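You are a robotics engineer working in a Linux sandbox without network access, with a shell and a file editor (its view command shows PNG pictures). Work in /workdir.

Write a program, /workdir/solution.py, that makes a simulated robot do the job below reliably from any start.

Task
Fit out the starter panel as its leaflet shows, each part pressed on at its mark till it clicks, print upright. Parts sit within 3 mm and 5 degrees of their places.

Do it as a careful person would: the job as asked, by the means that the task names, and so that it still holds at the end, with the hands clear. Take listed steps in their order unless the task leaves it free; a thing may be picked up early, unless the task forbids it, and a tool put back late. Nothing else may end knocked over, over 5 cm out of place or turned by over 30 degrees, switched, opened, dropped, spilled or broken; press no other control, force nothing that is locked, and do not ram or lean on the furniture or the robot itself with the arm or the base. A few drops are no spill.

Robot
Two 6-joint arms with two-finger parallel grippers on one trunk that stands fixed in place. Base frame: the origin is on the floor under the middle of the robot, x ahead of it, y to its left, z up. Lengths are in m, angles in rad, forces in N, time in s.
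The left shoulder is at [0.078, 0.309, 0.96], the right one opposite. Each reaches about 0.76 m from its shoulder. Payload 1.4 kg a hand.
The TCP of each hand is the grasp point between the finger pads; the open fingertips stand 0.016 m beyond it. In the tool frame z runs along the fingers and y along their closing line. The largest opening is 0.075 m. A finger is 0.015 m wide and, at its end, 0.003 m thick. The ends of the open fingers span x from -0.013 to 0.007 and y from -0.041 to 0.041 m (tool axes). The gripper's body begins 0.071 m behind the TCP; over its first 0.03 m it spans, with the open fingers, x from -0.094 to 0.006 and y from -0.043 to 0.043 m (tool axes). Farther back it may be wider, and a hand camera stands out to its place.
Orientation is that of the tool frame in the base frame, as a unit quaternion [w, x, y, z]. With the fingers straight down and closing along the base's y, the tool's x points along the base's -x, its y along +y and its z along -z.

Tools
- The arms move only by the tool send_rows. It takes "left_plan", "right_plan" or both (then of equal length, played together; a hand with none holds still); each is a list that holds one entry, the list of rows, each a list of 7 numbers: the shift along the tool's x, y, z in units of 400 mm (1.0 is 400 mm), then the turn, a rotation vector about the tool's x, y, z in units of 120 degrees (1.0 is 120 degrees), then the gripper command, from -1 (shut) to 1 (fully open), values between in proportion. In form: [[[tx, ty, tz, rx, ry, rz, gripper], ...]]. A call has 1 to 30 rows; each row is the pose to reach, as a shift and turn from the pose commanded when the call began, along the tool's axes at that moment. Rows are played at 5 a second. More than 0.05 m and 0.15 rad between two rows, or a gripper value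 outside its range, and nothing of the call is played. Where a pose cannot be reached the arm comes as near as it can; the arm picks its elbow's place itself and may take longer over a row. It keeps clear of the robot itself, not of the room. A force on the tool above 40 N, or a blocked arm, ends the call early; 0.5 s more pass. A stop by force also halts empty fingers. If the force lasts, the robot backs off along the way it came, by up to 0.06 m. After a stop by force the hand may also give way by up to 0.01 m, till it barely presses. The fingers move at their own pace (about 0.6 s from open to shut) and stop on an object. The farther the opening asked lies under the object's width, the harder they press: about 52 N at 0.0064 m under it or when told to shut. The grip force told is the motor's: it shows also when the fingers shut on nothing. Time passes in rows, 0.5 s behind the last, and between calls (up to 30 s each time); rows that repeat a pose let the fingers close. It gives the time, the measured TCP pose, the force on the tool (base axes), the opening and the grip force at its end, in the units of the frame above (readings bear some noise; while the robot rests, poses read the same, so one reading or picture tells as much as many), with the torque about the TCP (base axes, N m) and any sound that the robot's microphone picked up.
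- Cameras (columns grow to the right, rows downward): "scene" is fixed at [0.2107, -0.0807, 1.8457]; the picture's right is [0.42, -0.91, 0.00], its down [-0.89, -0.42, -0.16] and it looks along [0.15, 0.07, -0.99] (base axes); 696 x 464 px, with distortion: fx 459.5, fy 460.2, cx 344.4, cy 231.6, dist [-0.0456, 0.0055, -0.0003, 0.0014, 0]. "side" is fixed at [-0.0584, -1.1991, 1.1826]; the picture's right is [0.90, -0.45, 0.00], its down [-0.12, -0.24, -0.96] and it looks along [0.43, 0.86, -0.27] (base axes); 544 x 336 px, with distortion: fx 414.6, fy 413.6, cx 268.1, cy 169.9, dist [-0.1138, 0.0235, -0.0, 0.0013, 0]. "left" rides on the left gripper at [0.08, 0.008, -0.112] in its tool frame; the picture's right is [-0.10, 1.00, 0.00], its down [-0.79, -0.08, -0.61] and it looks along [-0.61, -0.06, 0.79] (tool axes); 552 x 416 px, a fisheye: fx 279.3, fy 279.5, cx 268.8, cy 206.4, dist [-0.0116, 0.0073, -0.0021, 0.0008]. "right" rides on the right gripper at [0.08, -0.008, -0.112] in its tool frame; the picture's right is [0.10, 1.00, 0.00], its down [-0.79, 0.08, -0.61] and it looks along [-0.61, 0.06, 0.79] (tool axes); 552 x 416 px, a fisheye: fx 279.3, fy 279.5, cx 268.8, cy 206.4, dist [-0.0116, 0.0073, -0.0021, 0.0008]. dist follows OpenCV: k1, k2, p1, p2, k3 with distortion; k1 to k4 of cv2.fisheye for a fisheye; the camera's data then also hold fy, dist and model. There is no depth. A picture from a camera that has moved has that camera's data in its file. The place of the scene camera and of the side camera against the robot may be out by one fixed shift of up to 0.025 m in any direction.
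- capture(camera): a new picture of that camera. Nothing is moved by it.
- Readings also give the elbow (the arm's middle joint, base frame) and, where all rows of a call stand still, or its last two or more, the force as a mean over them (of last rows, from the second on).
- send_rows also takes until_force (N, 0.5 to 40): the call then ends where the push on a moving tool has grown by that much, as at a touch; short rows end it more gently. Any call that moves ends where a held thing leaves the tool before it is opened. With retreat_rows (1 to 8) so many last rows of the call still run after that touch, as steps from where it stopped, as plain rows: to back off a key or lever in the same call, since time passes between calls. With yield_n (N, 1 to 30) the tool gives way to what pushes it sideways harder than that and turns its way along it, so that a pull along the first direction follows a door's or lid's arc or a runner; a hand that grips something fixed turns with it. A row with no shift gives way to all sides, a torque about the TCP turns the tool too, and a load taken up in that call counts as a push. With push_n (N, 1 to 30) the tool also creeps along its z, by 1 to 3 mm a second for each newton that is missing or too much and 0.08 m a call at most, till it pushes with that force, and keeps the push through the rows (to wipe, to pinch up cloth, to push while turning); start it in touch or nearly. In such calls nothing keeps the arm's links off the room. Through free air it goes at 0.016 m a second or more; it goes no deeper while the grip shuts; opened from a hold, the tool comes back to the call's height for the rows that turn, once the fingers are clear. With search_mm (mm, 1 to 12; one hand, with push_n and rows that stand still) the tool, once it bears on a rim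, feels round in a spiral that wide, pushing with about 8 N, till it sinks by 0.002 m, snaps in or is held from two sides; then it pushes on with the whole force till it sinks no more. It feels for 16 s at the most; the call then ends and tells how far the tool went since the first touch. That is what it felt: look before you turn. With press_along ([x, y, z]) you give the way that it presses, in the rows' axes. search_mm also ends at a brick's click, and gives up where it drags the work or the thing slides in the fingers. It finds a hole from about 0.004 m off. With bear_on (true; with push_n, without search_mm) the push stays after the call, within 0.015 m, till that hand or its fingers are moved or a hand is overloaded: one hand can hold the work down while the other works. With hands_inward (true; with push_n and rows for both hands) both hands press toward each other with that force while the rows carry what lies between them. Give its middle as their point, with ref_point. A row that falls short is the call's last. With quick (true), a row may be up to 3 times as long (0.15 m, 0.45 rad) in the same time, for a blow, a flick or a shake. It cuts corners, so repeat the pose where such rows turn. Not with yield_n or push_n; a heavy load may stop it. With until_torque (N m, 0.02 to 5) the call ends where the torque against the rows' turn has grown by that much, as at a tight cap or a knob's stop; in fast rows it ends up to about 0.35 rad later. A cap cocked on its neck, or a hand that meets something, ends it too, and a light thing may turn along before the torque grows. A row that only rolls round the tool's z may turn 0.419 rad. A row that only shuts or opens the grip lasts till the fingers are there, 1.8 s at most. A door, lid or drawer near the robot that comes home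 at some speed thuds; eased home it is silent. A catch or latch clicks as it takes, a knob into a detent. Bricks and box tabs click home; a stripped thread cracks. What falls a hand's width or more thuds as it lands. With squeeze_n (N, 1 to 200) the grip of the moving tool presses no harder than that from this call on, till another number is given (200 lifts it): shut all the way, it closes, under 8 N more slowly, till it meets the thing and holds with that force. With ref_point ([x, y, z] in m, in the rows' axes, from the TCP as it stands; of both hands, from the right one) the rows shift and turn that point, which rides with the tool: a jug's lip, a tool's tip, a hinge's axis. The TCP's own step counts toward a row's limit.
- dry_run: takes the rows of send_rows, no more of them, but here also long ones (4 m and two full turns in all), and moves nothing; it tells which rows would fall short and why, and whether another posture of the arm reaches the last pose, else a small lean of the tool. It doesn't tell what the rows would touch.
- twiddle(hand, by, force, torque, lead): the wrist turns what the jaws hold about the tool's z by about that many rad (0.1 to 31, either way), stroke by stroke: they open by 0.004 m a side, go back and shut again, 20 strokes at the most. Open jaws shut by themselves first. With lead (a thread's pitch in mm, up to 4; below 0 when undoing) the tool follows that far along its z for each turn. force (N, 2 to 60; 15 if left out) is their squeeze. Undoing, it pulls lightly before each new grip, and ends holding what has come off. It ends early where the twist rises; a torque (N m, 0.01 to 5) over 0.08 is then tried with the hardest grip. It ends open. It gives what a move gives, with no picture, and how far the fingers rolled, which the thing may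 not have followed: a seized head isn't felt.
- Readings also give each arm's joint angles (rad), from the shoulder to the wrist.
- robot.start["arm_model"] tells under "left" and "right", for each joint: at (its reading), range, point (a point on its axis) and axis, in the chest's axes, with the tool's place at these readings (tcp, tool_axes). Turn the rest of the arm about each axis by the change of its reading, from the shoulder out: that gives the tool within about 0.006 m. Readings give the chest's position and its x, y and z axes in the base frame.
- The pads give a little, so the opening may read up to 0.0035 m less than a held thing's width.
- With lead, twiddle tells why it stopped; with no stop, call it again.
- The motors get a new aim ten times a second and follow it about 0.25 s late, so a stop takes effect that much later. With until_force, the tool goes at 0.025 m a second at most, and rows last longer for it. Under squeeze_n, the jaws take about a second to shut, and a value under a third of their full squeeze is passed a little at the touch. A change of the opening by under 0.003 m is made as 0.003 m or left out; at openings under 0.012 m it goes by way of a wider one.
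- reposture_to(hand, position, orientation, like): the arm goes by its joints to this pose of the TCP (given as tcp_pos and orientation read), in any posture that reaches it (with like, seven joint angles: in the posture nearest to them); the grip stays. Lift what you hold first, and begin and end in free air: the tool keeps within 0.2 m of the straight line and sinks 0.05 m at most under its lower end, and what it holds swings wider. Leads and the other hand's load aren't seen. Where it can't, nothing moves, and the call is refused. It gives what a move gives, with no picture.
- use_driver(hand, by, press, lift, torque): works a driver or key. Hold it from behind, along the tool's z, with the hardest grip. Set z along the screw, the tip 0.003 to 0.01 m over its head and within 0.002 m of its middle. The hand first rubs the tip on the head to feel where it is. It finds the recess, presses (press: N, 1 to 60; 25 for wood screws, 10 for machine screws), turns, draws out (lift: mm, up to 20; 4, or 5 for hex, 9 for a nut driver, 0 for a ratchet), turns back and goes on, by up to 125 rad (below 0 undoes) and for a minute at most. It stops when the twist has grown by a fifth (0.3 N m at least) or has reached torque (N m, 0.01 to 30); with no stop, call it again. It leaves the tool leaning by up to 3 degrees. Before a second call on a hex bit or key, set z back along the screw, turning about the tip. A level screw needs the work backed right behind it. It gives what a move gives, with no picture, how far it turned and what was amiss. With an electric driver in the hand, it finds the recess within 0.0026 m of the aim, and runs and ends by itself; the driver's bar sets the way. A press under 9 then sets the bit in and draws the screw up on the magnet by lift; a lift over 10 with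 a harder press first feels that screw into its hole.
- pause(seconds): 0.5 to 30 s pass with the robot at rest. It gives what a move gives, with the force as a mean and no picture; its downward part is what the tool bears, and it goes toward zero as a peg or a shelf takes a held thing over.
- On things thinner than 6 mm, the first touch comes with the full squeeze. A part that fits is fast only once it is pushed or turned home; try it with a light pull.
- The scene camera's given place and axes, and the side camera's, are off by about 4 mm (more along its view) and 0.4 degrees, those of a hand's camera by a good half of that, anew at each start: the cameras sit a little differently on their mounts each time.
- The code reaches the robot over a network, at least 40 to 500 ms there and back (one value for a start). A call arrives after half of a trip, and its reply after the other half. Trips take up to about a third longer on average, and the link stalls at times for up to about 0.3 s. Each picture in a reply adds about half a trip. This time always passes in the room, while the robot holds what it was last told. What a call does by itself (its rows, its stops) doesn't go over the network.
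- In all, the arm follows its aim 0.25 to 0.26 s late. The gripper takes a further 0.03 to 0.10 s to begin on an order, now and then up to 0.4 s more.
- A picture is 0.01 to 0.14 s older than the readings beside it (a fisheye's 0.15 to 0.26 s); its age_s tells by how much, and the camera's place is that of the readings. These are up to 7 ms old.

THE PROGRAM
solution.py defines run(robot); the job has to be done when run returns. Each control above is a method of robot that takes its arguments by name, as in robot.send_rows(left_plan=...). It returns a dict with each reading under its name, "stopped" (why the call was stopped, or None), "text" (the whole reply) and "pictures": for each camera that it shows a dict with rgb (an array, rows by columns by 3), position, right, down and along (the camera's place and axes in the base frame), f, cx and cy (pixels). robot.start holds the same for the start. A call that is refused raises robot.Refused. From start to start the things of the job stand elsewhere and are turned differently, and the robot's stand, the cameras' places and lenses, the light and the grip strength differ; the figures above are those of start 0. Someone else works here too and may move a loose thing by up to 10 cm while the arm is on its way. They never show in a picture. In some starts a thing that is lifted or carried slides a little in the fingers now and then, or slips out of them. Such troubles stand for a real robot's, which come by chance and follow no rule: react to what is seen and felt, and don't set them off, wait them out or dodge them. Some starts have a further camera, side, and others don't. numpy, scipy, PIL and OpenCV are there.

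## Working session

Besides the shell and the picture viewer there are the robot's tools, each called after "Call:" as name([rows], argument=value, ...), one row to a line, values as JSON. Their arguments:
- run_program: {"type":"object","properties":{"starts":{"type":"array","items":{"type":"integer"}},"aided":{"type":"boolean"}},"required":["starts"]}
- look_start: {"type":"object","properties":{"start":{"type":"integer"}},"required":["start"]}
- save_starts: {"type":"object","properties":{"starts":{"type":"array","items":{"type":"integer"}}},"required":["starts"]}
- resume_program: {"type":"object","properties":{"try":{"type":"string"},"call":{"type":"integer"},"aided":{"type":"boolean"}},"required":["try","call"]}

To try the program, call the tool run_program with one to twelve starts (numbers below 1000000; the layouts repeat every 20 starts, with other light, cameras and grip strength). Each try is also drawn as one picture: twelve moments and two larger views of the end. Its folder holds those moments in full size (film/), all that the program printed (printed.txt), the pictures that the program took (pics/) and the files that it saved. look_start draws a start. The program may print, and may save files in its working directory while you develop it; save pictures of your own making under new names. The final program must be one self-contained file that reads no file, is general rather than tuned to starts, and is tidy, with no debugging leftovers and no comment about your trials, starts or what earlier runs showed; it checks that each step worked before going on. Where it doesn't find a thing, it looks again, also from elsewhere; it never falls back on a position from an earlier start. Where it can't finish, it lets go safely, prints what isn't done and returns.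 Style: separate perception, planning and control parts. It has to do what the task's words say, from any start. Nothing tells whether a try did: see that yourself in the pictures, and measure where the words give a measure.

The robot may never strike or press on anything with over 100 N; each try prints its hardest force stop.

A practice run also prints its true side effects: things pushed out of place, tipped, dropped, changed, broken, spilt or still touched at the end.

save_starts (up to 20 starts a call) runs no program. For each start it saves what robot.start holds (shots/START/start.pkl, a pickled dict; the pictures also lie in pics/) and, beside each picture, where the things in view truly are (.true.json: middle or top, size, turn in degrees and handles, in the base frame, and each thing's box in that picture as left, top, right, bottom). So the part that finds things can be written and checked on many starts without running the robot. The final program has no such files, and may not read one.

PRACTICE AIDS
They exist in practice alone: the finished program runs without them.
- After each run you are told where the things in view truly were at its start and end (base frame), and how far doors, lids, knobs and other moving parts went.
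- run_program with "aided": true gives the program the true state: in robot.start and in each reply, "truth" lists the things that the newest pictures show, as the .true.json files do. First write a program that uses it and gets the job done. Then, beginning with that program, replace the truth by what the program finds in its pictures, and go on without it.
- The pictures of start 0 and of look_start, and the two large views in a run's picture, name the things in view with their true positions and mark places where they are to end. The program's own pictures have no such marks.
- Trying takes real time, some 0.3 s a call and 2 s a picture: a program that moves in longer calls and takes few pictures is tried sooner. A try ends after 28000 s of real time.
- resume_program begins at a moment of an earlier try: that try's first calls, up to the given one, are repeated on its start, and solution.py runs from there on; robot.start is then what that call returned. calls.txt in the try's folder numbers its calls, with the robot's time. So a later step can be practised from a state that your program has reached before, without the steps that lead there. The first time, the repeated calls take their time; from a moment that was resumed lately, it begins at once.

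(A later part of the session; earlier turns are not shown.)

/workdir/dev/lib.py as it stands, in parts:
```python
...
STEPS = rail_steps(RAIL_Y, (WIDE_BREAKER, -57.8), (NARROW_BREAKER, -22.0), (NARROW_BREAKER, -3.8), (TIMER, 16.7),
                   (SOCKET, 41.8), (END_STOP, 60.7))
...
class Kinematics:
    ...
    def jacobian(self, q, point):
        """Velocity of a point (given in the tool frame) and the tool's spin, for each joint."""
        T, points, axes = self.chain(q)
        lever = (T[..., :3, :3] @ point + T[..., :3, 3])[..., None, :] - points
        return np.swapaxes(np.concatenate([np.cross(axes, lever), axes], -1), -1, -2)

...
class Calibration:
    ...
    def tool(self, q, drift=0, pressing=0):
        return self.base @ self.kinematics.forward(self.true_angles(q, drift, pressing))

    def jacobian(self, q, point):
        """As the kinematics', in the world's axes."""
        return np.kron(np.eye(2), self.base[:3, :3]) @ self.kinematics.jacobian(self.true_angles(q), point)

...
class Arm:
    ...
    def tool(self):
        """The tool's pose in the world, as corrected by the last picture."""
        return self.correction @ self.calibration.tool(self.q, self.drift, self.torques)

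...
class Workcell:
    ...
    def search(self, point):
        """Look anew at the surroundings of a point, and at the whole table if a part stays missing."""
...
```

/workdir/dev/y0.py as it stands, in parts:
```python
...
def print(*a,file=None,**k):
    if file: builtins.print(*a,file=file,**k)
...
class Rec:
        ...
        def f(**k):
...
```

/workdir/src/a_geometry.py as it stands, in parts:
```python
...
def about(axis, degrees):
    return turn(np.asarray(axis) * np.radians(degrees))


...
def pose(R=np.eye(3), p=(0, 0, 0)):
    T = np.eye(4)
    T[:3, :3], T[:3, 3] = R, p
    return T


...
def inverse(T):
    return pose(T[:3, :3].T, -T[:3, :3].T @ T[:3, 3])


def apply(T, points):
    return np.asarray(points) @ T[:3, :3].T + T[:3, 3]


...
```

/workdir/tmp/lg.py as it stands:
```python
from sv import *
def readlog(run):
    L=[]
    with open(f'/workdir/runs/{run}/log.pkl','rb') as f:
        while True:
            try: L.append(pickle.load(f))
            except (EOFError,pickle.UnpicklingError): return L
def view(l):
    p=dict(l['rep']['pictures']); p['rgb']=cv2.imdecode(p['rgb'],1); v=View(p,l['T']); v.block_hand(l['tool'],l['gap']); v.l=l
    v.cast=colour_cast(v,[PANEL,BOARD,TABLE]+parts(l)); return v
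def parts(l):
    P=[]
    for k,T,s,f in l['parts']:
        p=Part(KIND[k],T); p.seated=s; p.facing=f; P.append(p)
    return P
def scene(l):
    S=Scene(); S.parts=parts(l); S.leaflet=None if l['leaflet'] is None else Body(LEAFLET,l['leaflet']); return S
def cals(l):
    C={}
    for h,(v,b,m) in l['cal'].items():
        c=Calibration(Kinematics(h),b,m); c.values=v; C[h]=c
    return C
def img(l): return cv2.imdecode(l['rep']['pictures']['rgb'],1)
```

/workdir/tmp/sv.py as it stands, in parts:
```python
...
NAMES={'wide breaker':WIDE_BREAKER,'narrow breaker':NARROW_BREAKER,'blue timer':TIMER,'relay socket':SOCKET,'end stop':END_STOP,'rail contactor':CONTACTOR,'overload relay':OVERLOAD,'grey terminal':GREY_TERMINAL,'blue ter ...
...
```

```bash
cd /workdir; cat > tmp/q3.py <<'E'
import sys,re,pickle,numpy as np
def vec(s): return np.array(s.split(),float)
def attempts(run):
    A=[]; cur=None; n=0
    for l in open(run+'/out.txt'):
        m=re.search(r'#(\d+)',l)
        if m: n=int(m.group(1))
        m=re.search(r"load \['([\d.]+)",l)
        if m: lm=float(m.group(1))
        if l.startswith('STEP'): w=l.split(); step=int(w[1]); hand='L' if ' left ' in l else 'R'; cur=None; k=0
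        m=re.search(r'then True (\S+) .* z \[(.*?)\]',l)
        if m: z=vec(m.group(2))
        m=re.search(r'goal \[(.*?)\] leeway (\S+)',l)
        if m: goal=vec(m.group(1)); lee=float(m.group(2))
        m=re.search(r' at \[(.*?)\] ([\d.]+)$',l)
        if m and not l.startswith('STEP'): at=float(m.group(2)); atv=vec(m.group(1))
        m=re.search(r' low \[(.*?)\]',l)
        if m: cur=dict(run=run,step=step,hand=hand,n=n,z=z,at=at,atv=atv,low=vec(m.group(1)),F=[],ok=False,goal=goal,k=k,lm=lm,lee=lee); A.append(cur); k+=1
        m=re.search(r' F(\d+) \[(.*?)\]',l)
        if m and cur: cur['F'].append(vec(m.group(2)))
        if 'click at' in l and cur: cur['ok']=True
        m=re.search(r'SEATED.*\[(.*?)\]',l)
        if m and cur: cur['end']=vec(m.group(1))
    return A
def show(a):
    F=a['F']; s=' '.join('%.1f,%.1f,%.0f'%tuple(f[:3]) for f in F)
    print('%2d%s%d #%d z(%.1f,%.1f) g%.1f l%.1f at%.1f m%.2f low %.1f,%.1f,%.0f| %s r(%d,%d,%d) %s'%(a['step'],a['hand'],a['k'],a['n'],*a['z'][:2],a['goal'][0],a['lee'],a['at'],a['lm'],*a['low'][:3],s,*(F[-1] if F else a['low'])[3:],'OK %.1f,%.1f'%tuple(a.get('end',[9,9])[:2]) if a['ok'] else 'no'))
if __name__=='__main__':
    bad='-b' in sys.argv; st=[int(x) for a in sys.argv if a[:2]=='-s' for x in a[2:].split(',')]
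    runs=[a for a in sys.argv[1:] if a[0]!='-']
    if '-t' in sys.argv:
        for run in runs:
            A=attempts(run); print(run[-7:],' '.join('%d%s:%d'%(s,[a for a in A if a['step']==s][-1]['hand'],sum(a['step']==s for a in A)) for s in sorted({a['step'] for a in A})))
    else:
      for run in runs:
        print(run)
        for a in attempts(run):
            if bad and a['ok'] or st and a['step'] not in st: continue
            show(a)
E
python tmp/q3.py -t runs/014*; python tmp/q3.py -s12 runs/014_start4[248]; python tmp/q3.py -s4 runs/014_start48
```

```text
start40 0R:1 1R:3 2R:1 3R:6 4R:1 5R:1 6L:1 7R:1 8R:2 9R:6 10R:4 11R:1
start41 0R:1 1L:1 2L:1 3R:1 4R:1 5R:1 6L:1 7R:1 8R:1 9L:1 10L:1 11R:1 12R:1 13R:1 14R:1 15R:1 16L:1
start42 0L:1 1L:1 2L:1 3L:2 4R:1 5R:1 6L:1 7R:2 8L:1 9R:1 10L:1 11R:1 12R:6 13R:1 14R:1 15R:1 16L:1
start43 0L:1 1L:1 2L:1 3L:1 4L:1 5L:6 6L:1 7R:1 8L:1 9L:1 10L:1 11L:1 12L:1 13L:1 14R:1 15L:6
start44 0L:1 1L:1 2L:1 3L:1 4R:1 5R:1 6L:1 7R:1 8L:1 9L:1 10L:1 11L:1 12R:20 13R:1 14R:1 16L:1
start45 0R:1 1L:1 2L:1 3L:1 4R:1 5R:1 6L:2 7L:1 8L:1 9L:1 10L:1 11L:1 12L:1 13L:1 14R:6 16L:1
start46 0L:1 1L:1 2L:2 3L:3 5R:1 6L:2 7R:1 8L:1 9L:1 10L:1 11L:1 12L:1 13L:1 14R:1 16L:3
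start47 0L:1 1L:1 2L:1 3L:1 4L:1 5L:1 6L:1 7L:1 8L:1 9L:1 10L:1 11L:1 12L:1 13L:1 14R:2 15L:6 16L:1
start48 0L:1 1L:1 2L:1 3L:1 4R:20 6R:1 7L:2 8L:1 9L:1 10L:1 11L:1 12R:14
start49 0R:1 1L:1 2L:1 3L:3 4R:5 5R:4 6L:1 7R:1 8L:1 9L:1 10L:1 11L:1 12L:1 13L:1 14R:1 15R:1 16L:1
runs/014_start42
12R0 #855 z(-0.7,-0.0) g-0.9 l0.1 at0.7 m0.84 low 0.8,-0.6,6| 1.1,0.4,6 4.7,0.6,-1 r(-16,-28,-13) no
12R1 #865 z(-0.7,-0.0) g-0.9 l0.1 at0.4 m0.86 low 0.6,-0.8,6| 0.3,-0.1,6 4.3,0.7,-1 4.6,1.0,-1 r(-2,-23,-4) no
12R2 #878 z(-0.7,-0.0) g-0.9 l0.1 at0.3 m0.85 low 1.3,-1.4,5| 1.9,-0.8,7 6.8,-0.3,-1 r(-11,-23,-4) no
12R3 #897 z(-0.7,-0.0) g-0.9 l0.1 at0.6 m0.85 low 1.4,-1.8,5| 1.0,-0.0,6 4.9,-0.0,-1 r(-10,-28,-4) no
12R4 #909 z(-0.7,-0.0) g-0.9 l0.1 at0.6 m0.88 low 0.4,-1.6,6| 1.3,0.3,6 4.7,0.0,-1 r(-20,-24,-10) no
12R0 #944 z(-0.3,0.0) g-0.9 l0.1 at0.5 m0.87 low 1.1,0.1,6| 1.4,0.4,7 1.1,0.6,3 1.1,0.1,-1 r(-11,-3,-6) OK 1.5,0.2
runs/014_start44
12R0 #766 z(-0.7,0.0) g-0.2 l0.1 at0.4 m0.90 low 1.3,-1.8,4| -0.2,0.1,6 1.3,0.4,2 2.1,0.7,-0 1.9,-2.6,-2 r(-9,-5,0) no
12R1 #781 z(-0.7,0.0) g-0.2 l0.1 at0.5 m0.86 low 0.7,-0.2,6| -0.2,-0.4,6 3.5,-0.3,-1 3.1,-0.5,-1 3.0,-0.6,-1 r(-3,-24,4) no
12R2 #794 z(-0.7,0.0) g-0.2 l0.1 at0.7 m0.90 low 0.0,-1.6,4| 0.7,0.3,6 4.2,-0.1,-1 4.1,-0.9,-1 4.0,-2.9,-2 r(-9,-19,0) no
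12R3 #808 z(-0.7,0.0) g-0.2 l0.1 at0.5 m0.92 low -0.1,0.2,6| -0.5,0.5,6 0.7,0.9,3 2.0,-0.3,-0 2.9,-2.5,-2 r(-13,-13,0) no
12R4 #827 z(-0.7,0.0) g-0.2 l0.1 at0.4 m0.89 low 0.4,-1.2,5| -0.0,-1.0,6 3.4,-0.5,-1 3.9,-1.1,-1 3.6,-2.1,-1 r(-8,-27,3) no
12R0 #868 z(-0.6,-0.0) g0.2 l0.1 at0.7 m0.94 low -0.4,-0.3,6| -0.3,-0.2,6 1.2,-0.1,2 2.5,0.2,-0 3.4,-2.6,-2 r(-10,-13,2) no
12R1 #885 z(-0.6,-0.0) g0.2 l0.1 at0.4 m0.88 low 0.9,-0.5,5| -0.4,0.5,6 0.9,0.5,3 1.5,0.8,-0 2.5,-1.5,-1 r(-7,-3,4) no
12R2 #906 z(-0.6,-0.0) g0.2 l0.1 at0.6 m0.88 low 1.6,-1.1,5| 0.9,-0.1,6 5.5,0.6,-0 r(-3,-26,-4) no
12R3 #925 z(-0.6,-0.0) g0.2 l0.1 at0.7 m0.88 low -0.6,0.3,6| -1.7,2.1,7 0.3,0.5,2 2.2,-1.7,-2 2.8,-3.4,-4 r(-17,-9,-2) no
12R4 #940 z(-0.6,-0.0) g0.2 l0.1 at0.7 m0.88 low 0.4,-0.8,6| 0.3,-0.3,6 5.4,-0.1,-0 r(-11,-27,-6) no
12R0 #982 z(-0.6,-0.0) g0.2 l0.1 at0.3 m0.88 low 1.2,-0.4,6| -0.1,-0.7,7 0.2,-1.2,3 2.7,-0.9,-0 2.2,-1.3,-1 r(-6,-13,8) no
12R1 #995 z(-0.6,-0.0) g0.2 l0.1 at0.7 m0.89 low 0.0,-0.8,6| -0.7,0.2,7 -0.3,-0.4,2 0.4,-0.6,-0 0.9,-2.2,-1 r(-12,-9,4) no
12R2 #1010 z(-0.6,-0.0) g0.2 l0.1 at0.7 m0.89 low 2.0,-0.6,4| -0.7,4.4,8 5.4,0.9,-0 r(-4,-18,-9) no
12R3 #1028 z(-0.6,-0.0) g0.2 l0.1 at0.7 m0.90 low 0.6,-0.2,6| 0.5,-1.1,5 0.4,-1.0,2 1.9,-1.7,-1 1.6,-1.3,-2 r(-16,-9,2) no
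12R4 #1043 z(-0.6,-0.0) g0.2 l0.1 at0.4 m0.89 low 1.3,-2.0,4| -0.1,-0.0,6 0.3,0.3,2 1.2,0.4,-1 1.7,-1.9,-2 r(-14,-3,5) no
12R0 #1090 z(-0.6,-0.0) g0.2 l0.1 at0.4 m0.87 low 1.3,0.3,6| -1.0,1.8,7 5.8,0.5,-0 r(-4,-30,-6) no
12R1 #1100 z(-0.6,-0.0) g0.2 l0.1 at0.5 m0.88 low 0.6,-1.3,5| -0.8,-0.0,6 0.0,-0.5,2 0.8,-0.3,-1 1.6,-2.3,-1 r(-12,-10,-3) no
12R2 #1118 z(-0.6,-0.0) g0.2 l0.1 at0.3 m0.90 low 1.0,-1.9,5| 0.4,-0.7,6 4.8,-0.2,-1 r(-3,-27,-2) no
12R3 #1130 z(-0.6,-0.0) g0.2 l0.1 at0.3 m0.91 low -0.7,0.1,6| -0.9,0.3,6 -1.2,-0.8,2 0.2,0.0,-1 0.9,-3.9,-4 r(-18,-14,9) no
12R4 #1148 z(-0.6,-0.0) g0.2 l0.1 at0.5 m0.89 low 0.2,-1.2,5| 0.5,-0.4,6 1.1,0.6,2 2.7,0.1,-2 2.6,-1.9,-2 r(-16,-7,2) no
runs/014_start48
12R0 #1292 z(-0.6,0.0) g-0.1 l0.1 at0.7 m0.89 low 0.3,-0.3,6| -0.2,-0.6,7 -0.4,-1.1,4 0.7,-1.8,0 0.7,-4.2,-0 r(-22,-1,4) no
12R1 #1312 z(-0.6,0.0) g-0.1 l0.1 at0.1 m0.86 low 0.0,-1.0,6| -1.0,0.0,7 -1.2,-1.2,4 -0.4,-1.1,0 -0.6,-4.4,0 r(-24,-2,8) no
12R2 #1329 z(-0.6,0.0) g-0.1 l0.1 at0.5 m0.84 low 1.2,-0.1,6| 1.5,-0.4,7 4.7,-0.2,-0 r(-18,-20,-15) no
12R3 #1341 z(-0.6,0.0) g-0.1 l0.1 at0.4 m0.87 low -0.1,0.3,6| -1.0,0.2,7 -1.1,-1.0,4 -0.3,-1.1,0 -0.5,-4.9,-1 r(-25,8,5) no
12R4 #1356 z(-0.6,0.0) g-0.1 l0.1 at0.6 m0.90 low -0.1,-1.4,6| -0.7,0.3,7 4.1,-1.5,-0 3.2,-2.0,-0 4.0,-5.8,-3 r(-28,-15,5) no
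12R0 #1394 z(-0.6,0.0) g-0.1 l0.1 at0.2 m0.89 low 0.8,-0.4,6| 0.3,0.4,7 4.2,-0.2,0 4.5,-1.8,-0 r(-17,-17,-7) no
12R1 #1407 z(-0.6,0.0) g-0.1 l0.1 at0.5 m0.88 low 1.6,-0.4,6| -0.6,0.4,7 0.0,-0.7,4 2.5,-1.7,-0 2.2,-3.4,-1 r(-23,-8,-7) no
12R2 #1423 z(-0.6,0.0) g-0.1 l0.1 at0.5 m0.88 low 2.0,-0.7,5| 1.1,1.1,7 5.5,-0.2,-0 r(-12,-23,-7) no
12R3 #1437 z(-0.6,0.0) g-0.1 l0.1 at0.5 m0.90 low 1.2,0.8,6| -1.2,1.3,8 5.3,0.7,-0 r(-5,-35,-11) no
12R4 #1450 z(-0.6,0.0) g-0.1 l0.1 at0.5 m0.90 low 0.4,-0.9,6| 0.1,0.7,7 4.9,0.2,-1 r(-15,-23,-13) no
12R0 #1482 z(-0.6,0.0) g-0.1 l0.1 at0.7 m0.89 low 0.1,-0.4,6| -0.2,0.4,7 0.7,0.0,4 2.2,-1.3,0 3.3,-3.6,-1 r(-27,-7,-5) no
12R1 #1498 z(-0.6,0.0) g-0.1 l0.1 at0.3 m0.90 low 0.6,-0.2,6| -1.1,0.1,8 -0.6,-0.6,4 0.7,-1.4,0 0.1,-4.1,0 r(-25,0,6) no
12R2 #1516 z(-0.6,0.0) g-0.1 l0.1 at0.6 m0.92 low 0.2,-0.3,6| 0.8,-0.4,7 4.3,-0.1,-0 4.2,-1.4,-1 4.5,-3.6,-1 r(-24,-15,-3) no
12R3 #1533 z(-0.6,0.0) g-0.1 l0.1 at0.6 m0.90 low 0.4,0.3,6| -0.8,-0.8,7 r(-4,2,4) no
runs/014_start48
 4R0 #287 z(-0.3,0.0) g0.6 l0.1 at0.6 m0.80 low 0.9,-1.0,4| -0.1,0.3,6 3.8,0.6,-1 2.9,0.3,-2 4.0,-0.9,-3 r(-7,-1,12) no
 4R1 #301 z(-0.3,0.0) g0.6 l0.1 at0.4 m0.84 low 1.2,-1.5,4| 0.6,0.2,5 3.8,0.1,-1 3.5,0.0,-2 3.4,-1.6,-3 r(-8,-16,-3) no
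 4R2 #314 z(-0.3,0.0) g0.6 l0.1 at0.2 m0.83 low 0.9,-1.0,5| 2.1,-0.4,5 5.0,-0.1,-1 r(0,-18,-1) no
 4R3 #326 z(-0.3,0.0) g0.6 l0.1 at0.6 m0.84 low 0.8,-0.9,5| -0.2,-1.6,7 6.2,-0.1,-1 r(-4,-30,-4) no
 4R4 #341 z(-0.3,0.0) g0.6 l0.1 at0.6 m0.84 low 1.4,-0.9,5| -0.0,-1.2,6 5.8,-0.8,-1 r(1,-30,3) no
 4R0 #379 z(-0.4,-0.0) g0.6 l0.1 at0.4 m0.75 low 1.1,-1.7,4| -0.1,-1.1,6 5.1,0.7,-2 r(3,-29,-8) no
 4R1 #396 z(-0.4,-0.0) g0.6 l0.1 at0.5 m0.79 low 2.0,-0.8,4| 1.1,0.9,5 3.4,1.7,-2 2.4,1.7,-2 2.5,0.4,-4 r(3,-18,1) no
 4R2 #411 z(-0.4,-0.0) g0.6 l0.1 at0.4 m0.79 low 1.0,-1.2,4| 0.1,-0.5,6 5.1,0.3,-1 r(0,-24,-12) no
 4R3 #424 z(-0.4,-0.0) g0.6 l0.1 at0.5 m0.82 low 0.9,0.7,6| 0.7,-1.0,7 5.8,1.2,-1 r(-4,-26,-16) no
 4R4 #439 z(-0.4,-0.0) g0.6 l0.1 at0.4 m0.81 low -0.0,-0.0,6| 0.8,0.0,7 5.3,1.2,-1 r(-1,-21,0) no
 4R0 #484 z(-0.4,0.0) g0.6 l0.1 at0.5 m0.75 low 1.0,-1.5,4| 0.3,-1.0,6 5.0,0.3,-2 r(0,-24,2) no
 4R1 #495 z(-0.4,0.0) g0.6 l0.1 at0.7 m0.75 low 1.6,0.1,5| 0.9,1.0,6 3.6,1.2,-1 2.9,1.2,-1 3.1,-0.5,-3 r(-11,-17,-1) no
 4R2 #520 z(-0.4,0.0) g0.6 l0.1 at0.5 m0.78 low 1.2,-1.2,4| 0.9,-0.4,7 5.6,1.4,-1 r(-3,-15,-15) no
 4R3 #538 z(-0.4,0.0) g0.6 l0.1 at0.3 m0.79 low 0.8,-0.7,4| -0.1,-0.5,5 3.1,0.7,-1 2.2,-0.5,-2 3.2,-1.3,-3 r(-6,-8,8) no
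 4R4 #558 z(-0.4,0.0) g0.6 l0.1 at0.3 m0.83 low 0.5,-0.7,6| 1.7,0.6,7 4.9,0.6,-1 r(-2,-15,-10) no
 4R0 #597 z(-0.4,-0.0) g0.6 l0.1 at0.3 m0.73 low 0.3,-0.7,6| 0.1,0.2,8 5.2,1.3,-0 r(-1,-32,-7) no
 4R1 #618 z(-0.4,-0.0) g0.6 l0.1 at0.7 m0.73 low 1.8,-0.7,4| -1.6,0.4,7 4.0,0.3,-0 3.9,1.0,-1 4.0,-0.9,-2 r(-5,-24,5) no
 4R2 #632 z(-0.4,-0.0) g0.6 l0.1 at0.3 m0.74 low 0.7,0.3,6| -0.5,0.2,8 3.8,0.5,1 4.2,1.0,0 4.3,-0.5,-0 r(-1,-14,-2) no
 4R3 #649 z(-0.4,-0.0) g0.6 l0.1 at0.4 m0.75 low 0.1,-0.5,5| -1.4,0.0,7 3.4,0.3,1 3.6,0.8,0 3.2,-0.7,-1 r(2,-26,-10) no
 4R4 #668 z(-0.4,-0.0) g0.6 l0.1 at0.6 m0.77 low 1.5,-1.0,4| 1.6,0.9,5 2.6,1.3,1 1.8,1.0,0 1.5,-0.4,-0 r(-4,-14,3) no
```

```bash
cd /workdir; cat src/g_scene.py src/h_planning.py
```

```text
# =============================================================================
# Perception: what is known to be where
# =============================================================================

WHOLE_TABLE = np.array([(-0.53, -0.27), (0.53, 0.29)])
UNSURVEYED = Body(Shape([box("unknown", 1100, 560, (-17, 85))], spacing=1), pose())
LEAFLET_ROOM = Body(Shape([box("unknown", 700, (0, 250), (-30, 310))], spacing=1), pose(about(X, -30), (0, 0.13, 0)))


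class Scene:
    """The parts and the leaflet, as the pictures so far show them."""

    KNOCK = np.diag([6 * MM] * 3 + [0.012] * 3) ** 2

    def __init__(self):
        self.parts, self.leaflet = [], None

    @property
    def loose(self):
        return [part for part in self.parts if not part.seated]

    @property
    def fitted(self):
        return [part for part in self.parts if part.seated]

    @property
    def missing(self):
        """One kind for each part whose place isn't known."""
        wanted = collections.Counter(step.kind for step in STEPS)
        return list((wanted - collections.Counter(part.kind for part in self.parts)).elements())

    def obstacles(self, *without):
        return [PANEL, self.leaflet or LEAFLET_ROOM] + [part for part in self.parts if part not in without]

    def backdrop(self, *without):
        return [PANEL, BOARD, TABLE] + [part for part in self.parts if part not in without]

    def register(self, view, doubt):
        """Correct a view's pose by the panel and the board in it; gives the fit if it holds."""
        for covariance, least in ((doubt, 0.42), (doubt + self.KNOCK, 0.5)):
            fit = Fit([view], [PANEL, BOARD], [TABLE] + self.parts, view.T, covariance)
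            view.match = fit.match
            if fit.match > least:
                view.T = inverse(fit.G) @ view.T
                break
        else:
            fit = None
        view.cast = colour_cast(view, self.backdrop())
        return fit

    def confirm(self, views, part, doubt=1.0):
        """Whether views show a part about where it is thought to be; if so, its pose is brought up to date.
        Its paint counts for little, since the hand may shade it."""
        trial, farther = copy.copy(part), copy.copy(part)
        merit = verify(views, trial, self.backdrop(part), doubt, 0.15)
        if merit < 0.62 and not part.seated:
            other = verify(views, farther, self.backdrop(part), 3 * doubt, 0.15) - 0.06
            merit, trial = (other, farther) if other > merit else (merit, trial)
        note("      confirm", part.kind.name, "%.2f" % merit, "moved %.1f %.1f" % tuple(np.array(apart(part.T @ shift(part.shape.middle), trial.T @ shift(part.shape.middle))) * (1000, 1)))
        if merit > 0.4:
            part.T = trial.T
            orient(best_views(views, part, 6), part, nearby(part, self.backdrop()))
        return merit > 0.4

    def shown(self, view, part):
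        """The share of a part that lies in a view and isn't behind other things."""
        rays = unit(0.7 * part.corners + 0.3 * part.middle - view.eye)
        return (view.sees(part.corners) & (cast([part] + self.backdrop(part), view.eye, rays, True)[2] == 0)).mean()

    def plain_in(self, view, part):
        """Whether a view is near enough to a part, and free enough of other things, to tell if it is there."""
        return vantage(view, part.middle) > 4 and self.shown(view, part) > 0.8

    def strays(self, view, point):
        """The loose parts near a point that a view ought to show and doesn't."""
        return [part for part in self.loose if part.distance(point) < 0.18 and self.plain_in(view, part)
                and verify([view], copy.copy(part), self.backdrop(part), 1.0, 0.15) < 0.27]

    def track_load(self, view, tool, part):
        """Fit a held part, which may have slid between the pads, most likely downwards; tells whether it shows there."""
        others, pad = nearby(part, self.backdrop()), tool @ shift(PAD)
        ways = np.pad([np.cross(LINE_OF_SIGHT, Y), LINE_OF_SIGHT, tool[2, :3] * (1, 0, 1)], ((0, 0), (0, 3))).T * MM
        fits = [Fit([view], [part], others, pad, (ways * np.square(slides)) @ ways.T + np.diag([0, 0.6 * MM, 0, 0.012, swing, 0.012]) ** 2)
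                for *slides, swing in ((1.4, 0.5, 0, 0.035), (1.4, 0.5, 6, 0.08), (8, 4, 6, 0.25))]
        fit = max(fits, key=lambda fit: fit.match - 0.04 * fits.index(fit))
        note("      load", ["%.2f" % f.match for f in fits], fit.twist * 1000)
        if fit.match > 0.3:
            part.T = fit.G @ part.T
        return fit.match > 0.3

    def revise(self, views, area, anyhow=False):
        """Forget the loose parts that new views don't bear out, and search an area for the missing ones:
        as parts are laid out or, with `anyhow`, as they may have fallen."""
        for part in self.loose:
            if sum(self.plain_in(view, part) for view in views) >= 2 and not self.confirm(views, part):
                self.parts.remove(part)
        if self.missing:
            self.parts += find_parts(views, self.missing, self.backdrop(), *area, usual_attitudes)
        if self.missing and anyhow:
            self.parts += find_parts(views, self.missing, self.backdrop(), *area, lambda kind: ATTITUDES, (0, 0.008, 0.015, 0.038))


# =============================================================================
# Planning: room for the hand, ways through the air, viewpoints and grasps
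# =============================================================================

PAD = np.array([0.5, 0, 10]) * MM
PAD_POINTS = np.array([(x, 0, z) for z in (15, 12, 9, 6, 3, 0) for x in np.linspace(max(z - 19, -10), 5, 4)]) * MM
HAND_MARGINS = HAND_RADII + 0.04 * np.maximum(np.linalg.norm(HAND_CENTRES - PAD, axis=1) - 0.01, 0)
BEAM_MARGINS = HAND_RADII + np.where(HAND_CENTRES[:, 0] > 0.02, 5 * MM, 15 * MM)
HAND_CAMERA = np.array([0.08, 0, -0.112])
LINE_OF_SIGHT = unit(PAD - HAND_CAMERA)


def carry(T, points):
    """Points of a frame as the world sees them, for a batch of that frame's poses."""
    return points @ np.swapaxes(T[..., :3, :3], -1, -2) + T[..., None, :3, 3]


def hand_centres(tools, gaps):
    return carry(tools, HAND_CENTRES + np.multiply.outer(gaps, HAND_SIDES[:, None] * Y / 2))


def finger_edges(tools, gaps):
    """Points along the edges of the fingers' inner faces."""
    return carry(tools, FINGER_EDGES * (1, 0, 1) + np.multiply.outer(gaps, FINGER_EDGES * Y / 2))


def room(centres, radii, bodies, enough=0.03):
    """For each set of spheres, the least distance to the bodies, counted up to `enough`."""
    least = np.full(centres.shape[:-1], enough)
    points, radii, flat = centres.reshape(-1, 3), np.broadcast_to(radii, least.shape).ravel(), least.reshape(-1)
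    bottoms = points[:, 2] - radii - enough
    for body in bodies:
        corners = body.corners
        low, high = corners.min(0), corners.max(0)
        near = np.flatnonzero(bottoms < high[2])
        for k in (0, 1):
            near = near[np.abs(points[near, k] - (low[k] + high[k]) / 2) - radii[near] < enough + (high[k] - low[k]) / 2]
        if len(near):
            flat[near] = np.minimum(flat[near], body.distance(points[near]) - radii[near])
    return least.min(-1)


class Space:
    """What one arm has to keep clear of."""

    def __init__(self, calibration, obstacles):
        self.calibration, self.obstacles = calibration, obstacles

    def spheres(self, q, gaps):
        """The arm's spheres in the world, their radii, and their room from the robot's own body."""
        kinematics = self.calibration.kinematics
        links, radii = kinematics.link_spheres(q)
        nominal = kinematics.forward(q)
        centres = np.concatenate([hand_centres(nominal, gaps), links], 1)
        own = room(centres, np.r_[BEAM_MARGINS, radii + 5 * MM], [Body(SHOULDER_BEAM, pose())])
        return carry(self.calibration.tool(q) @ np.linalg.inv(nominal), centres), np.r_[HAND_MARGINS, radii], own

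    def clearance(self, q, gap, load=None):
        """Room round the arm, and round a load (a body in the tool frame), for a batch of readings."""
        centres, radii, own = self.spheres(q, gap)
        if load is not None:
            points = apply(load.T, load.shape.edge_points[::3])
            centres = np.concatenate([centres, carry(self.calibration.tool(q), points)], 1)
            radii = np.r_[radii, np.zeros(len(points))]
        return np.minimum(own + 0.01, room(centres, radii, self.obstacles + [BOARD, TABLE], 0.04))

    def raised(self, q, height):
        """Readings that have the hand higher and drawn in a little, turned as little as may be."""
        weights = np.array([1, 1, 1, 0.1, 0.1, 0.1])[:, None]
        for _ in range(3):
            jacobian = self.calibration.kinematics.jacobian(q, PAD) * weights
            stiff = 1e-3 + 3e-4 / np.maximum(np.minimum(q - JOINT_LOW, JOINT_HIGH - q), 0.01) ** 2
            step = np.linalg.solve(jacobian.T @ jacobian + np.diag(stiff), jacobian[2] * height / 3)
            q = np.clip(q + step, JOINT_LOW + 0.05, JOINT_HIGH - 0.05)
        return q

    def route(self, start, goal, gap, load=None):
        """Waypoints of a short way with room to spare, or None."""
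        def tips(q):
            return carry(self.calibration.kinematics.forward(q), np.array([PAD, (0.08, 0, -0.11), (-0.09, 0, -0.06)]))

        def shortfall(points):
            q = np.vstack([np.linspace(a, b, int(np.abs(b - a).max() / 0.04) + 2) for a, b in zip(points, points[1:])])
            away = np.linalg.norm(tips(q)[:, None] - tips(ends), axis=-1).max(-1)
            wanted = np.minimum((at_ends - 2 * MM + 0.15 * away).min(1), 0.028)
            clearance = self.clearance(q, gap, load)
            return (wanted - clearance).max(), clearance.min()

        ends = np.array([start, goal])
        at_ends = self.clearance(ends, gap, load)
        ups, downs = ([self.raised(q, height) for height in (0.03, 0.07, 0.12, 0.2)] for q in ends)
        ways = [[]] + [[q] for q in ups + downs] + [[a, b] for a in ups for b in downs]
        random = np.random.default_rng(0)
        detours = []
        for _ in range(60):
            a, b = ups[random.integers(3)], downs[random.integers(3)]
            middle = self.raised(a + random.random(6) * (b - a) + random.normal(0, 0.3, 6), 0.05)
            detours += [[a, middle, b], [middle]]
        best = (np.inf, None)
        for group in (ways, detours):
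            for way in sorted(group, key=lambda way: np.abs(np.diff([start, *way, goal], axis=0)).max(1).sum()):
                lack, least = shortfall([start, *way, goal])
                if lack <= 0:
                    return [*way, goal]
                if lack < best[0] and least > min(at_ends.min(), 0.012) - 4 * MM:
                    best = (lack, [*way, goal])
        return best[1]

    def viewpoints(self, point, distance, gap=FULL_GAP):
        """Readings from which the camera sees a point clear of the fingers, and the lines of sight."""
        sight = unit(np.array([-0.22, 0, 1]))
        T = np.tile(np.eye(4), (len(VIEW_TURNS), 1, 1))
        T[:, :3, :3] = VIEW_TURNS
        T[:, :3, 3] = point - VIEW_TURNS @ (distance * sight + self.calibration.mount[:3, 3])
        q = self.calibration.joints(T)
        keep = np.flatnonzero(joint_slack(q) > 0.08)
        if len(keep):
            keep = keep[self.clearance(q[keep], gap) > 0.025]
        return q[keep], VIEW_TURNS[keep] @ sight


VIEW_TURNS = np.array([about(Z, heading) @ about(X, 180 - lean) @ about(Z, roll)
                       for lean in (0, 15, 30, 45) for heading in range(0, 360, 30 if lean else 360)
                       for roll in range(0, 360, 30)])


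# Joints stick and then slip by at least a certain step, and end that step with some scatter.
LEAST_STEPS = np.array([1.5, 9, 8, 4, 5, 4]) * 0.001
STEP_SCATTER = np.array([1.3, 3, 4, 2.5, 1.7, 1.7]) * 0.001
JOINT_SETS = np.array(list(itertools.product((0, 1), repeat=6)))
SHOULDER, LIGHT_JOINTS = np.eye(6)[1], np.array([1, 0, 0, 1, 1, 0])
PLAIN_WEIGHTS = np.diag([1, 1, 1, 0.04, 0.04, 0.04])


def plan_nudge(jacobian, error):
    """The joint steps that best make up a small error; the fewer joints move, the less it scatters."""
    steps = np.linalg.pinv(jacobian * JOINT_SETS[:, None]) @ error * JOINT_SETS
    steps = np.sign(steps) * np.clip(np.abs(steps), LEAST_STEPS, 0.05)
    misses = ((error - steps @ jacobian.T) ** 2).sum(1) + 0.6 * JOINT_SETS @ ((STEP_SCATTER * jacobian) ** 2).sum(0)
    return steps[misses.argmin()]


def sliding_weights(jacobian, height, levers):
    """Weights for a twist that count how far a point ends off sideways when the shoulder has made up its height."""
    weights = np.diag([1.0, 1, height, *levers])
    weights[:2, 2] = -jacobian[:2, 1] / jacobian[2, 1]
    return weights


class Grasps:
    """All the ways to pinch one kind of part: tool poses in its frame, widths, and how poor each hold is."""

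    def __init__(self, shape):
        self.shape = shape
        self.lo, self.hi = shape.lo[:shape.solids], shape.hi[:shape.solids]
        volumes = (self.hi - self.lo).prod(1)
        self.balance = volumes @ (self.lo + self.hi) / 2 / volumes.sum()
        found = []
        for axis in range(3):
            first = np.roll(np.eye(3), axis - 1, 0)
            turns = np.array([about(np.eye(3)[axis], angle) @ first @ about(Z, flip)
                              for angle in np.arange(0, 360, 7.5 if axis == 1 else 15) for flip in (0, 180)])
            tried = []
            for index in np.flatnonzero(volumes > 0.22 * volumes.max()):
                unserved = turns
                for inset in (9.5 * MM, 4.5 * MM):
                    served = np.zeros(len(unserved), bool)
                    for place in self._pad_places(index, axis, inset):
                        if len(unserved) and all(np.abs(place - other).max() > 3 * MM for other in tried):
                            tried.append(place)
                            found.append(self._pinch(axis, place, unserved))
                            served |= np.isfinite(found[-1][2])
                    unserved = unserved[~served | (axis == 1) & (unserved[:, 2, 2] < -0.75)]
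        T, width, cost = (np.concatenate(column) for column in zip(*found))
        self.T, self.width, self.cost = (column[np.isfinite(cost)] for column in (T, width, cost))

    def _pad_places(self, index, axis, inset):
        """Spots on a box's faces across an axis: in their middle, and as near to each side as a fingertip gets
        when the part lies on that side."""
        low, high = self.lo[index], self.hi[index]
        return map(np.array, itertools.product(*(
            [0] if k == axis else [(low[k] + high[k]) / 2, low[k] + inset, high[k] - inset] for k in range(3))))

    def _pinch(self, axis, place, turns):
        plane = [k for k in range(3) if k != axis]
        T = np.array([pose(R, place - R @ PAD) for R in turns])
        pads = carry(T, PAD_POINTS)[:, :, None, plane]
        covered = ((pads > self.lo[:, plane]) & (pads < self.hi[:, plane])).all(3)
        upper = np.where(covered, self.hi[:, axis], -1).max(2)
        lower = np.where(covered, self.lo[:, axis], 1).min(2)
        top, bottom = upper.max(1, keepdims=True), lower.min(1, keepdims=True)
        contact = ((upper > top - MM) & (lower < bottom + MM)).mean(1)
        T[:, axis, 3] = (top + bottom)[:, 0] / 2
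        width = (top - bottom)[:, 0]
        clear = room(hand_centres(T, width + 16 * MM), HAND_MARGINS, [Body(self.shape, pose())], 8 * MM)
        x, _, z = np.moveaxis(carry(np.linalg.inv(T), self.shape.corners) - HAND_CAMERA, -1, 0)
        unseen = (np.abs(np.arctan2(-x, z) - 0.45) > 0.48).mean(1)
        cost = (1.5 * (1 - contact) + 15 * np.linalg.norm((place - self.balance)[plane]) + 2 * np.exp(-clear / (2 * MM))
                + 4 * unseen * (self.shape.radius > 0.08))
        return T, width, np.where((contact > 0.3) & (clear > 0.9 * MM) & (width > 5 * MM) & (width < 60 * MM), cost, np.inf)


@functools.lru_cache(maxsize=None)
def grasps_of(kind):
    return Grasps(kind.shape)
```

```bash
cd /workdir/tmp; cat q4.py; python q4.py 014_start44 760,800 | cut -c1-200
```

```text
from lg import *
np.set_printoptions(precision=1,formatter={'float':lambda x:'%5.1f'%x})
def trace(L,a,b):
    last=None
    for l in L[:b+1]:
        if 'step' in l: step=STEPS[l['step']]
        if 'held_T' in l: last=l
        if l['n']<a or last is None: continue
        seat=step.seat; h=last['cam']; c=cals(last)[h]; T=last['held_T']; r=l['rep']
        tr=[t for t in r.get('truth',[]) if NAMES.get(t['name']) is step.kind]
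        if 'T' in l:
            t=min(tr,key=lambda t:np.linalg.norm(apply(inverse(W),t['centre'])-apply(T,step.kind.shape.middle))) if tr else None
            print(l['n'],'  seen',(T[:3,3]-seat[:3,3])*1000,'mid',(apply(T,step.kind.shape.middle)-apply(seat,step.kind.shape.middle))*1000,*(['true',(apply(inverse(W),t['centre'])-apply(seat,step.kind.shape.middle))*1000,t.get('yaw'),t.get('tilt')] if t else []),r.get('heard','')); continue
        e=l.get('follow') or l.get('nudge'); q=e[4] if e else np.delete(r[h+'_joint angles'],2)
        T=last['tool']@inverse(c.tool(last['q'],0,last['torques']))@c.tool(q,0,l['tq'])@inverse(last['tool'])@T
        J=c.jacobian(q,apply(inverse(last['tool']),last['held_T'][:3,3]))[:3]
        print(l['n'],'f' if 'follow' in l else 'n' if 'nudge' in l else ' ','read',(T[:3,3]-seat[:3,3])*1000,'ask',l['tq']@np.linalg.pinv(J),'Fz %.0f'%r[h+'_wrist_force'][2],r.get('heard',''),(r['stopped'] or '')[:50])
if __name__=='__main__':
  for s in sys.argv[1:]:
    if 'start' in s:
        L=readlog(s); print(s,[(l['n'],l['rep']['heard']) for l in L if l['kind']=='capture' and 'heard' in l['rep']]); c=[t for t in L[0]['rep']['truth'] if t['name']=='rail contactor'][0]['centre']; W=pose(about(Z,-90),(c[0]+.055,c[1]-.185,.7368)); continue
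    trace(L,*map(int,s.split(','))); print()
014_start44 []
760   read [ 38.6 -16.8 114.3] ask [  0.0   0.0   0.0] Fz -0  
761 f read [ 10.7   0.1  49.4] ask [  0.0   0.0   0.0] Fz 2  
762   seen [ 13.0   0.8  49.9] mid [ 13.0   0.8  49.9] true [ 13.7   1.0  50.7] -91.0 0 
763 f read [  4.9   1.0  15.1] ask [  0.0   0.0   0.0] Fz 4  
764   seen [  4.6   0.9  15.4] mid [  4.6   1.0  15.4] true [  4.7   1.0  16.7] -90.0 0 
765 f read [  0.4   2.1   9.7] ask [  0.0   0.0   0.0] Fz 3  
766   seen [  0.6   2.1   9.8] mid [  0.6   2.0   9.8] true [  0.7   2.0  10.7] -90.0 0 
767 n read [  2.2  -1.2   4.1] ask [  0.0   0.0   0.0] Fz 4  
768   read [ -0.5  -0.7   6.6] ask [  0.0   0.0   0.0] Fz -1  
769   read [ -0.5   0.1   6.3] ask [  0.0   0.0   0.0] Fz 1  
770 n read [  1.7   0.7   2.2] ask [  0.4  -0.3 -12.0] Fz 14  
771 n read [  2.5   1.1  -0.5] ask [  0.3  -0.3 -18.3] Fz 20  
772 n read [  3.1  -1.5  -1.8] ask [  0.4  -0.4 -24.7] Fz 25  
773 n read [  2.9  -3.2  -2.9] ask [  0.4  -0.4 -31.0] Fz 30  
774 f read [ 10.1  -0.1  49.3] ask [  0.0   0.0   0.0] Fz -4  
775   seen [  8.3  -1.1  49.1] mid [  8.5  -1.1  49.0] true [  8.7  -2.0  50.7] -90.0 0 
776 f read [  2.8  -2.0  14.1] ask [  0.0   0.0   0.0] Fz 3  
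777   seen [  4.7  -1.1  14.3] mid [  4.7  -0.8  14.3] true [  4.7  -1.0  15.7] -90.0 0 
778 f read [ -0.3   2.5   8.6] ask [  0.0   0.0   0.0] Fz 3  
779 n read [  0.1   2.8   8.8] ask [  0.0   0.0   0.0] Fz -1  
780 n read [  0.3   1.9   8.5] ask [  0.0   0.0   0.0] Fz 1  
781   seen [ -0.7   1.9   8.5] mid [ -0.8   1.8   8.5] true [ -0.3   2.0   9.7] -90.0 1 
782 n read [ -0.2   0.0   5.5] ask [  0.0   0.0   0.0] Fz 3  
783   read [ -2.2   0.8   7.1] ask [  0.0   0.0   0.0] Fz -0  
784   read [  0.3   0.1   5.4] ask [  0.0   0.0   0.0] Fz -0  
785 n read [  2.7  -1.0  -0.7] ask [  0.5   0.6 -12.1] Fz 15  
786 n read [  2.7  -0.9  -0.7] ask [  0.4   0.6 -18.4] Fz 20  
787 n read [  2.5  -1.1  -0.7] ask [  0.4   0.6 -24.7] Fz 25  
788 n read [  3.8  -4.0  -2.9] ask [  0.6   0.3 -31.1] Fz 31  
789 f read [ 10.3  -0.1  47.9] ask [  0.0   0.0   0.0] Fz -4  
790   seen [  9.7  -0.5  48.0] mid [  9.7  -0.5  48.0] true [ 10.7  -1.0  49.7] -90.0 0 
791 f read [  3.3  -0.4  15.1] ask [  0.0   0.0   0.0] Fz 3  
792   seen [  5.0   0.5  15.1] mid [  5.0   0.5  15.1] true [  5.7   1.0  16.7] -91.0 0 
793 f read [  0.7   1.7  10.2] ask [  0.0   0.0   0.0] Fz 4  
794   seen [  0.5   1.7  10.3] mid [  0.6   1.7  10.3] true [  0.7   1.0  11.7] -90.0 0 
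795 n read [  1.9  -1.5   4.6] ask [  0.0   0.0   0.0] Fz 4  
796   read [  0.5   0.1   5.9] ask [  0.0   0.0   0.0] Fz -1  
797   read [  0.4   0.2   5.9] ask [  0.0   0.0   0.0] Fz 1  
798 n read [  5.2   0.8  -0.6] ask [ -0.9  -0.5 -12.1] Fz 10  
799 n read [  5.3   0.1  -0.7] ask [ -1.0  -0.5 -18.4] Fz 19  
800 n read [  5.2  -1.7  -1.5] ask [ -0.9  -0.6 -24.7] Fz 25  
```

```bash
cd /workdir/tmp; cat > q4.py <<'E'
from lg import *
np.set_printoptions(precision=1,formatter={'float':lambda x:'%5.1f'%x})
def world(L):
    c=[t for t in L[0]['rep']['truth'] if t['name']=='rail contactor'][0]['centre']
    E=[t for l in L[-40:] for t in l['rep'].get('truth',[]) if t['name']=='rail contactor']
    return pose(about(Z,-90),(c[0]+.055,c[1]-.185,.7368))
def trace(L,a,b):
    last=None
    for l in L[:b+1]:
        if 'step' in l: step=STEPS[l['step']]
        if 'held_T' in l: last=l
        if l['n']<a or last is None: continue
        seat=step.seat; h=last['cam']; c=cals(last)[h]; T=last['held_T']; r=l['rep']
        tr=[t for t in r.get('truth',[]) if NAMES.get(t['name']) is step.kind]
        t=min(tr,key=lambda t:np.linalg.norm(apply(inverse(W),t['centre'])-apply(T,step.kind.shape.middle))) if tr else None
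        TR=['true',(apply(inverse(W),t['centre'])-apply(seat,step.kind.shape.middle))*1000,t.get('yaw'),t.get('tilt')] if t else []
        if 'T' in l:
            print(l['n'],'  seen',(T[:3,3]-seat[:3,3])*1000,*TR,r.get('heard','')); continue
        e=l.get('follow') or l.get('nudge'); q=e[4] if e else np.delete(r[h+'_joint angles'],2)
        T=last['tool']@inverse(c.tool(last['q'],0,last['torques']))@c.tool(q,0,l['tq'])@inverse(last['tool'])@T
        J=c.jacobian(q,apply(inverse(last['tool']),last['held_T'][:3,3]))[:3]
        print(l['n'],'f' if 'follow' in l else 'n' if 'nudge' in l else ' ','read',(T[:3,3]-seat[:3,3])*1000,*TR,'ask %.0f'%(l['tq']@np.linalg.pinv(J))[2],'Fz %.0f'%r[h+'_wrist_force'][2],r.get('heard',''),(r['stopped'] or '')[:50])
if __name__=='__main__':
  for s in sys.argv[1:]:
    if 'start' in s:
        L=readlog(s); W=world(L); continue
    trace(L,*map(int,s.split(','))); print()
E
python q4.py 014_start44 766,773 781,788 808,815 | cut -c1-200
```

```text
766   seen [  0.6   2.1   9.8] true [  0.7   2.0  10.7] -90.0 0 
767 n read [  2.2  -1.2   4.1] true [  1.7  -1.0   5.7] -90.0 1 ask 0 Fz 4  
768   read [ -0.5  -0.7   6.6] true [  0.7  -0.0   7.7] -90.0 0 ask 0 Fz -1  
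769   read [ -0.5   0.1   6.3] true [  0.7  -0.0   7.7] -90.0 0 ask 0 Fz 1  
770 n read [  1.7   0.7   2.2] true [  1.7  -0.0   2.7] -90.0 0 ask -12 Fz 14  
771 n read [  2.5   1.1  -0.5] true [  2.7  -0.0  -0.3] -90.0 0 ask -18 Fz 20  
772 n read [  3.1  -1.5  -1.8] true [  2.7  -0.0  -0.3] -90.0 0 ask -25 Fz 25  
773 n read [  2.9  -3.2  -2.9] true [  2.7  -0.0  -0.3] -90.0 0 ask -31 Fz 30  

781   seen [ -0.7   1.9   8.5] true [ -0.3   2.0   9.7] -90.0 1 
782 n read [ -0.2   0.0   5.5] true [  0.7  -0.0   6.7] -90.0 0 ask 0 Fz 3  
783   read [ -2.2   0.8   7.1] true [ -1.3   1.0   8.7] -90.0 1 ask 0 Fz -0  
784   read [  0.3   0.1   5.4] true [  1.7  -0.0   6.7] -90.0 0 ask 0 Fz -0  
785 n read [  2.7  -1.0  -0.7] true [  4.7  -0.0  -0.3] -90.0 2 ask -12 Fz 15  
786 n read [  2.7  -0.9  -0.7] true [  4.7  -0.0  -0.3] -90.0 2 ask -18 Fz 20  
787 n read [  2.5  -1.1  -0.7] true [  4.7  -0.0  -0.3] -90.0 2 ask -25 Fz 25  
788 n read [  3.8  -4.0  -2.9] true [  4.7  -0.0  -0.3] -90.0 2 ask -31 Fz 31  

808   seen [ -0.3   1.3   9.2] true [ -0.3   1.0  10.7] -90.0 0 
809 n read [  0.1  -0.1   5.6] true [  0.7  -0.0   6.7] -90.0 0 ask 0 Fz 3  
810   read [ -0.7   0.2   6.2] true [  0.7  -0.0   6.7] -90.0 0 ask 0 Fz 0  
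811   read [ -0.6  -0.1   6.0] true [ -0.3  -0.0   6.7] -90.0 0 ask 0 Fz -0  
812 n read [  1.0   1.3   3.3] true [  0.7  -0.0   3.7] -90.0 1 ask -12 Fz 13  
813 n read [  2.8   0.4  -0.5] true [  2.7  -0.0  -0.3] -90.0 1 ask -18 Fz 18  
814 n read [  3.1  -2.3  -1.8] true [  2.7  -0.0  -0.3] -90.0 1 ask -25 Fz 24  
815 n read [  3.3  -3.3  -2.9] true [  2.7  -0.0  -0.3] -90.0 1 ask -31 Fz 30  
```

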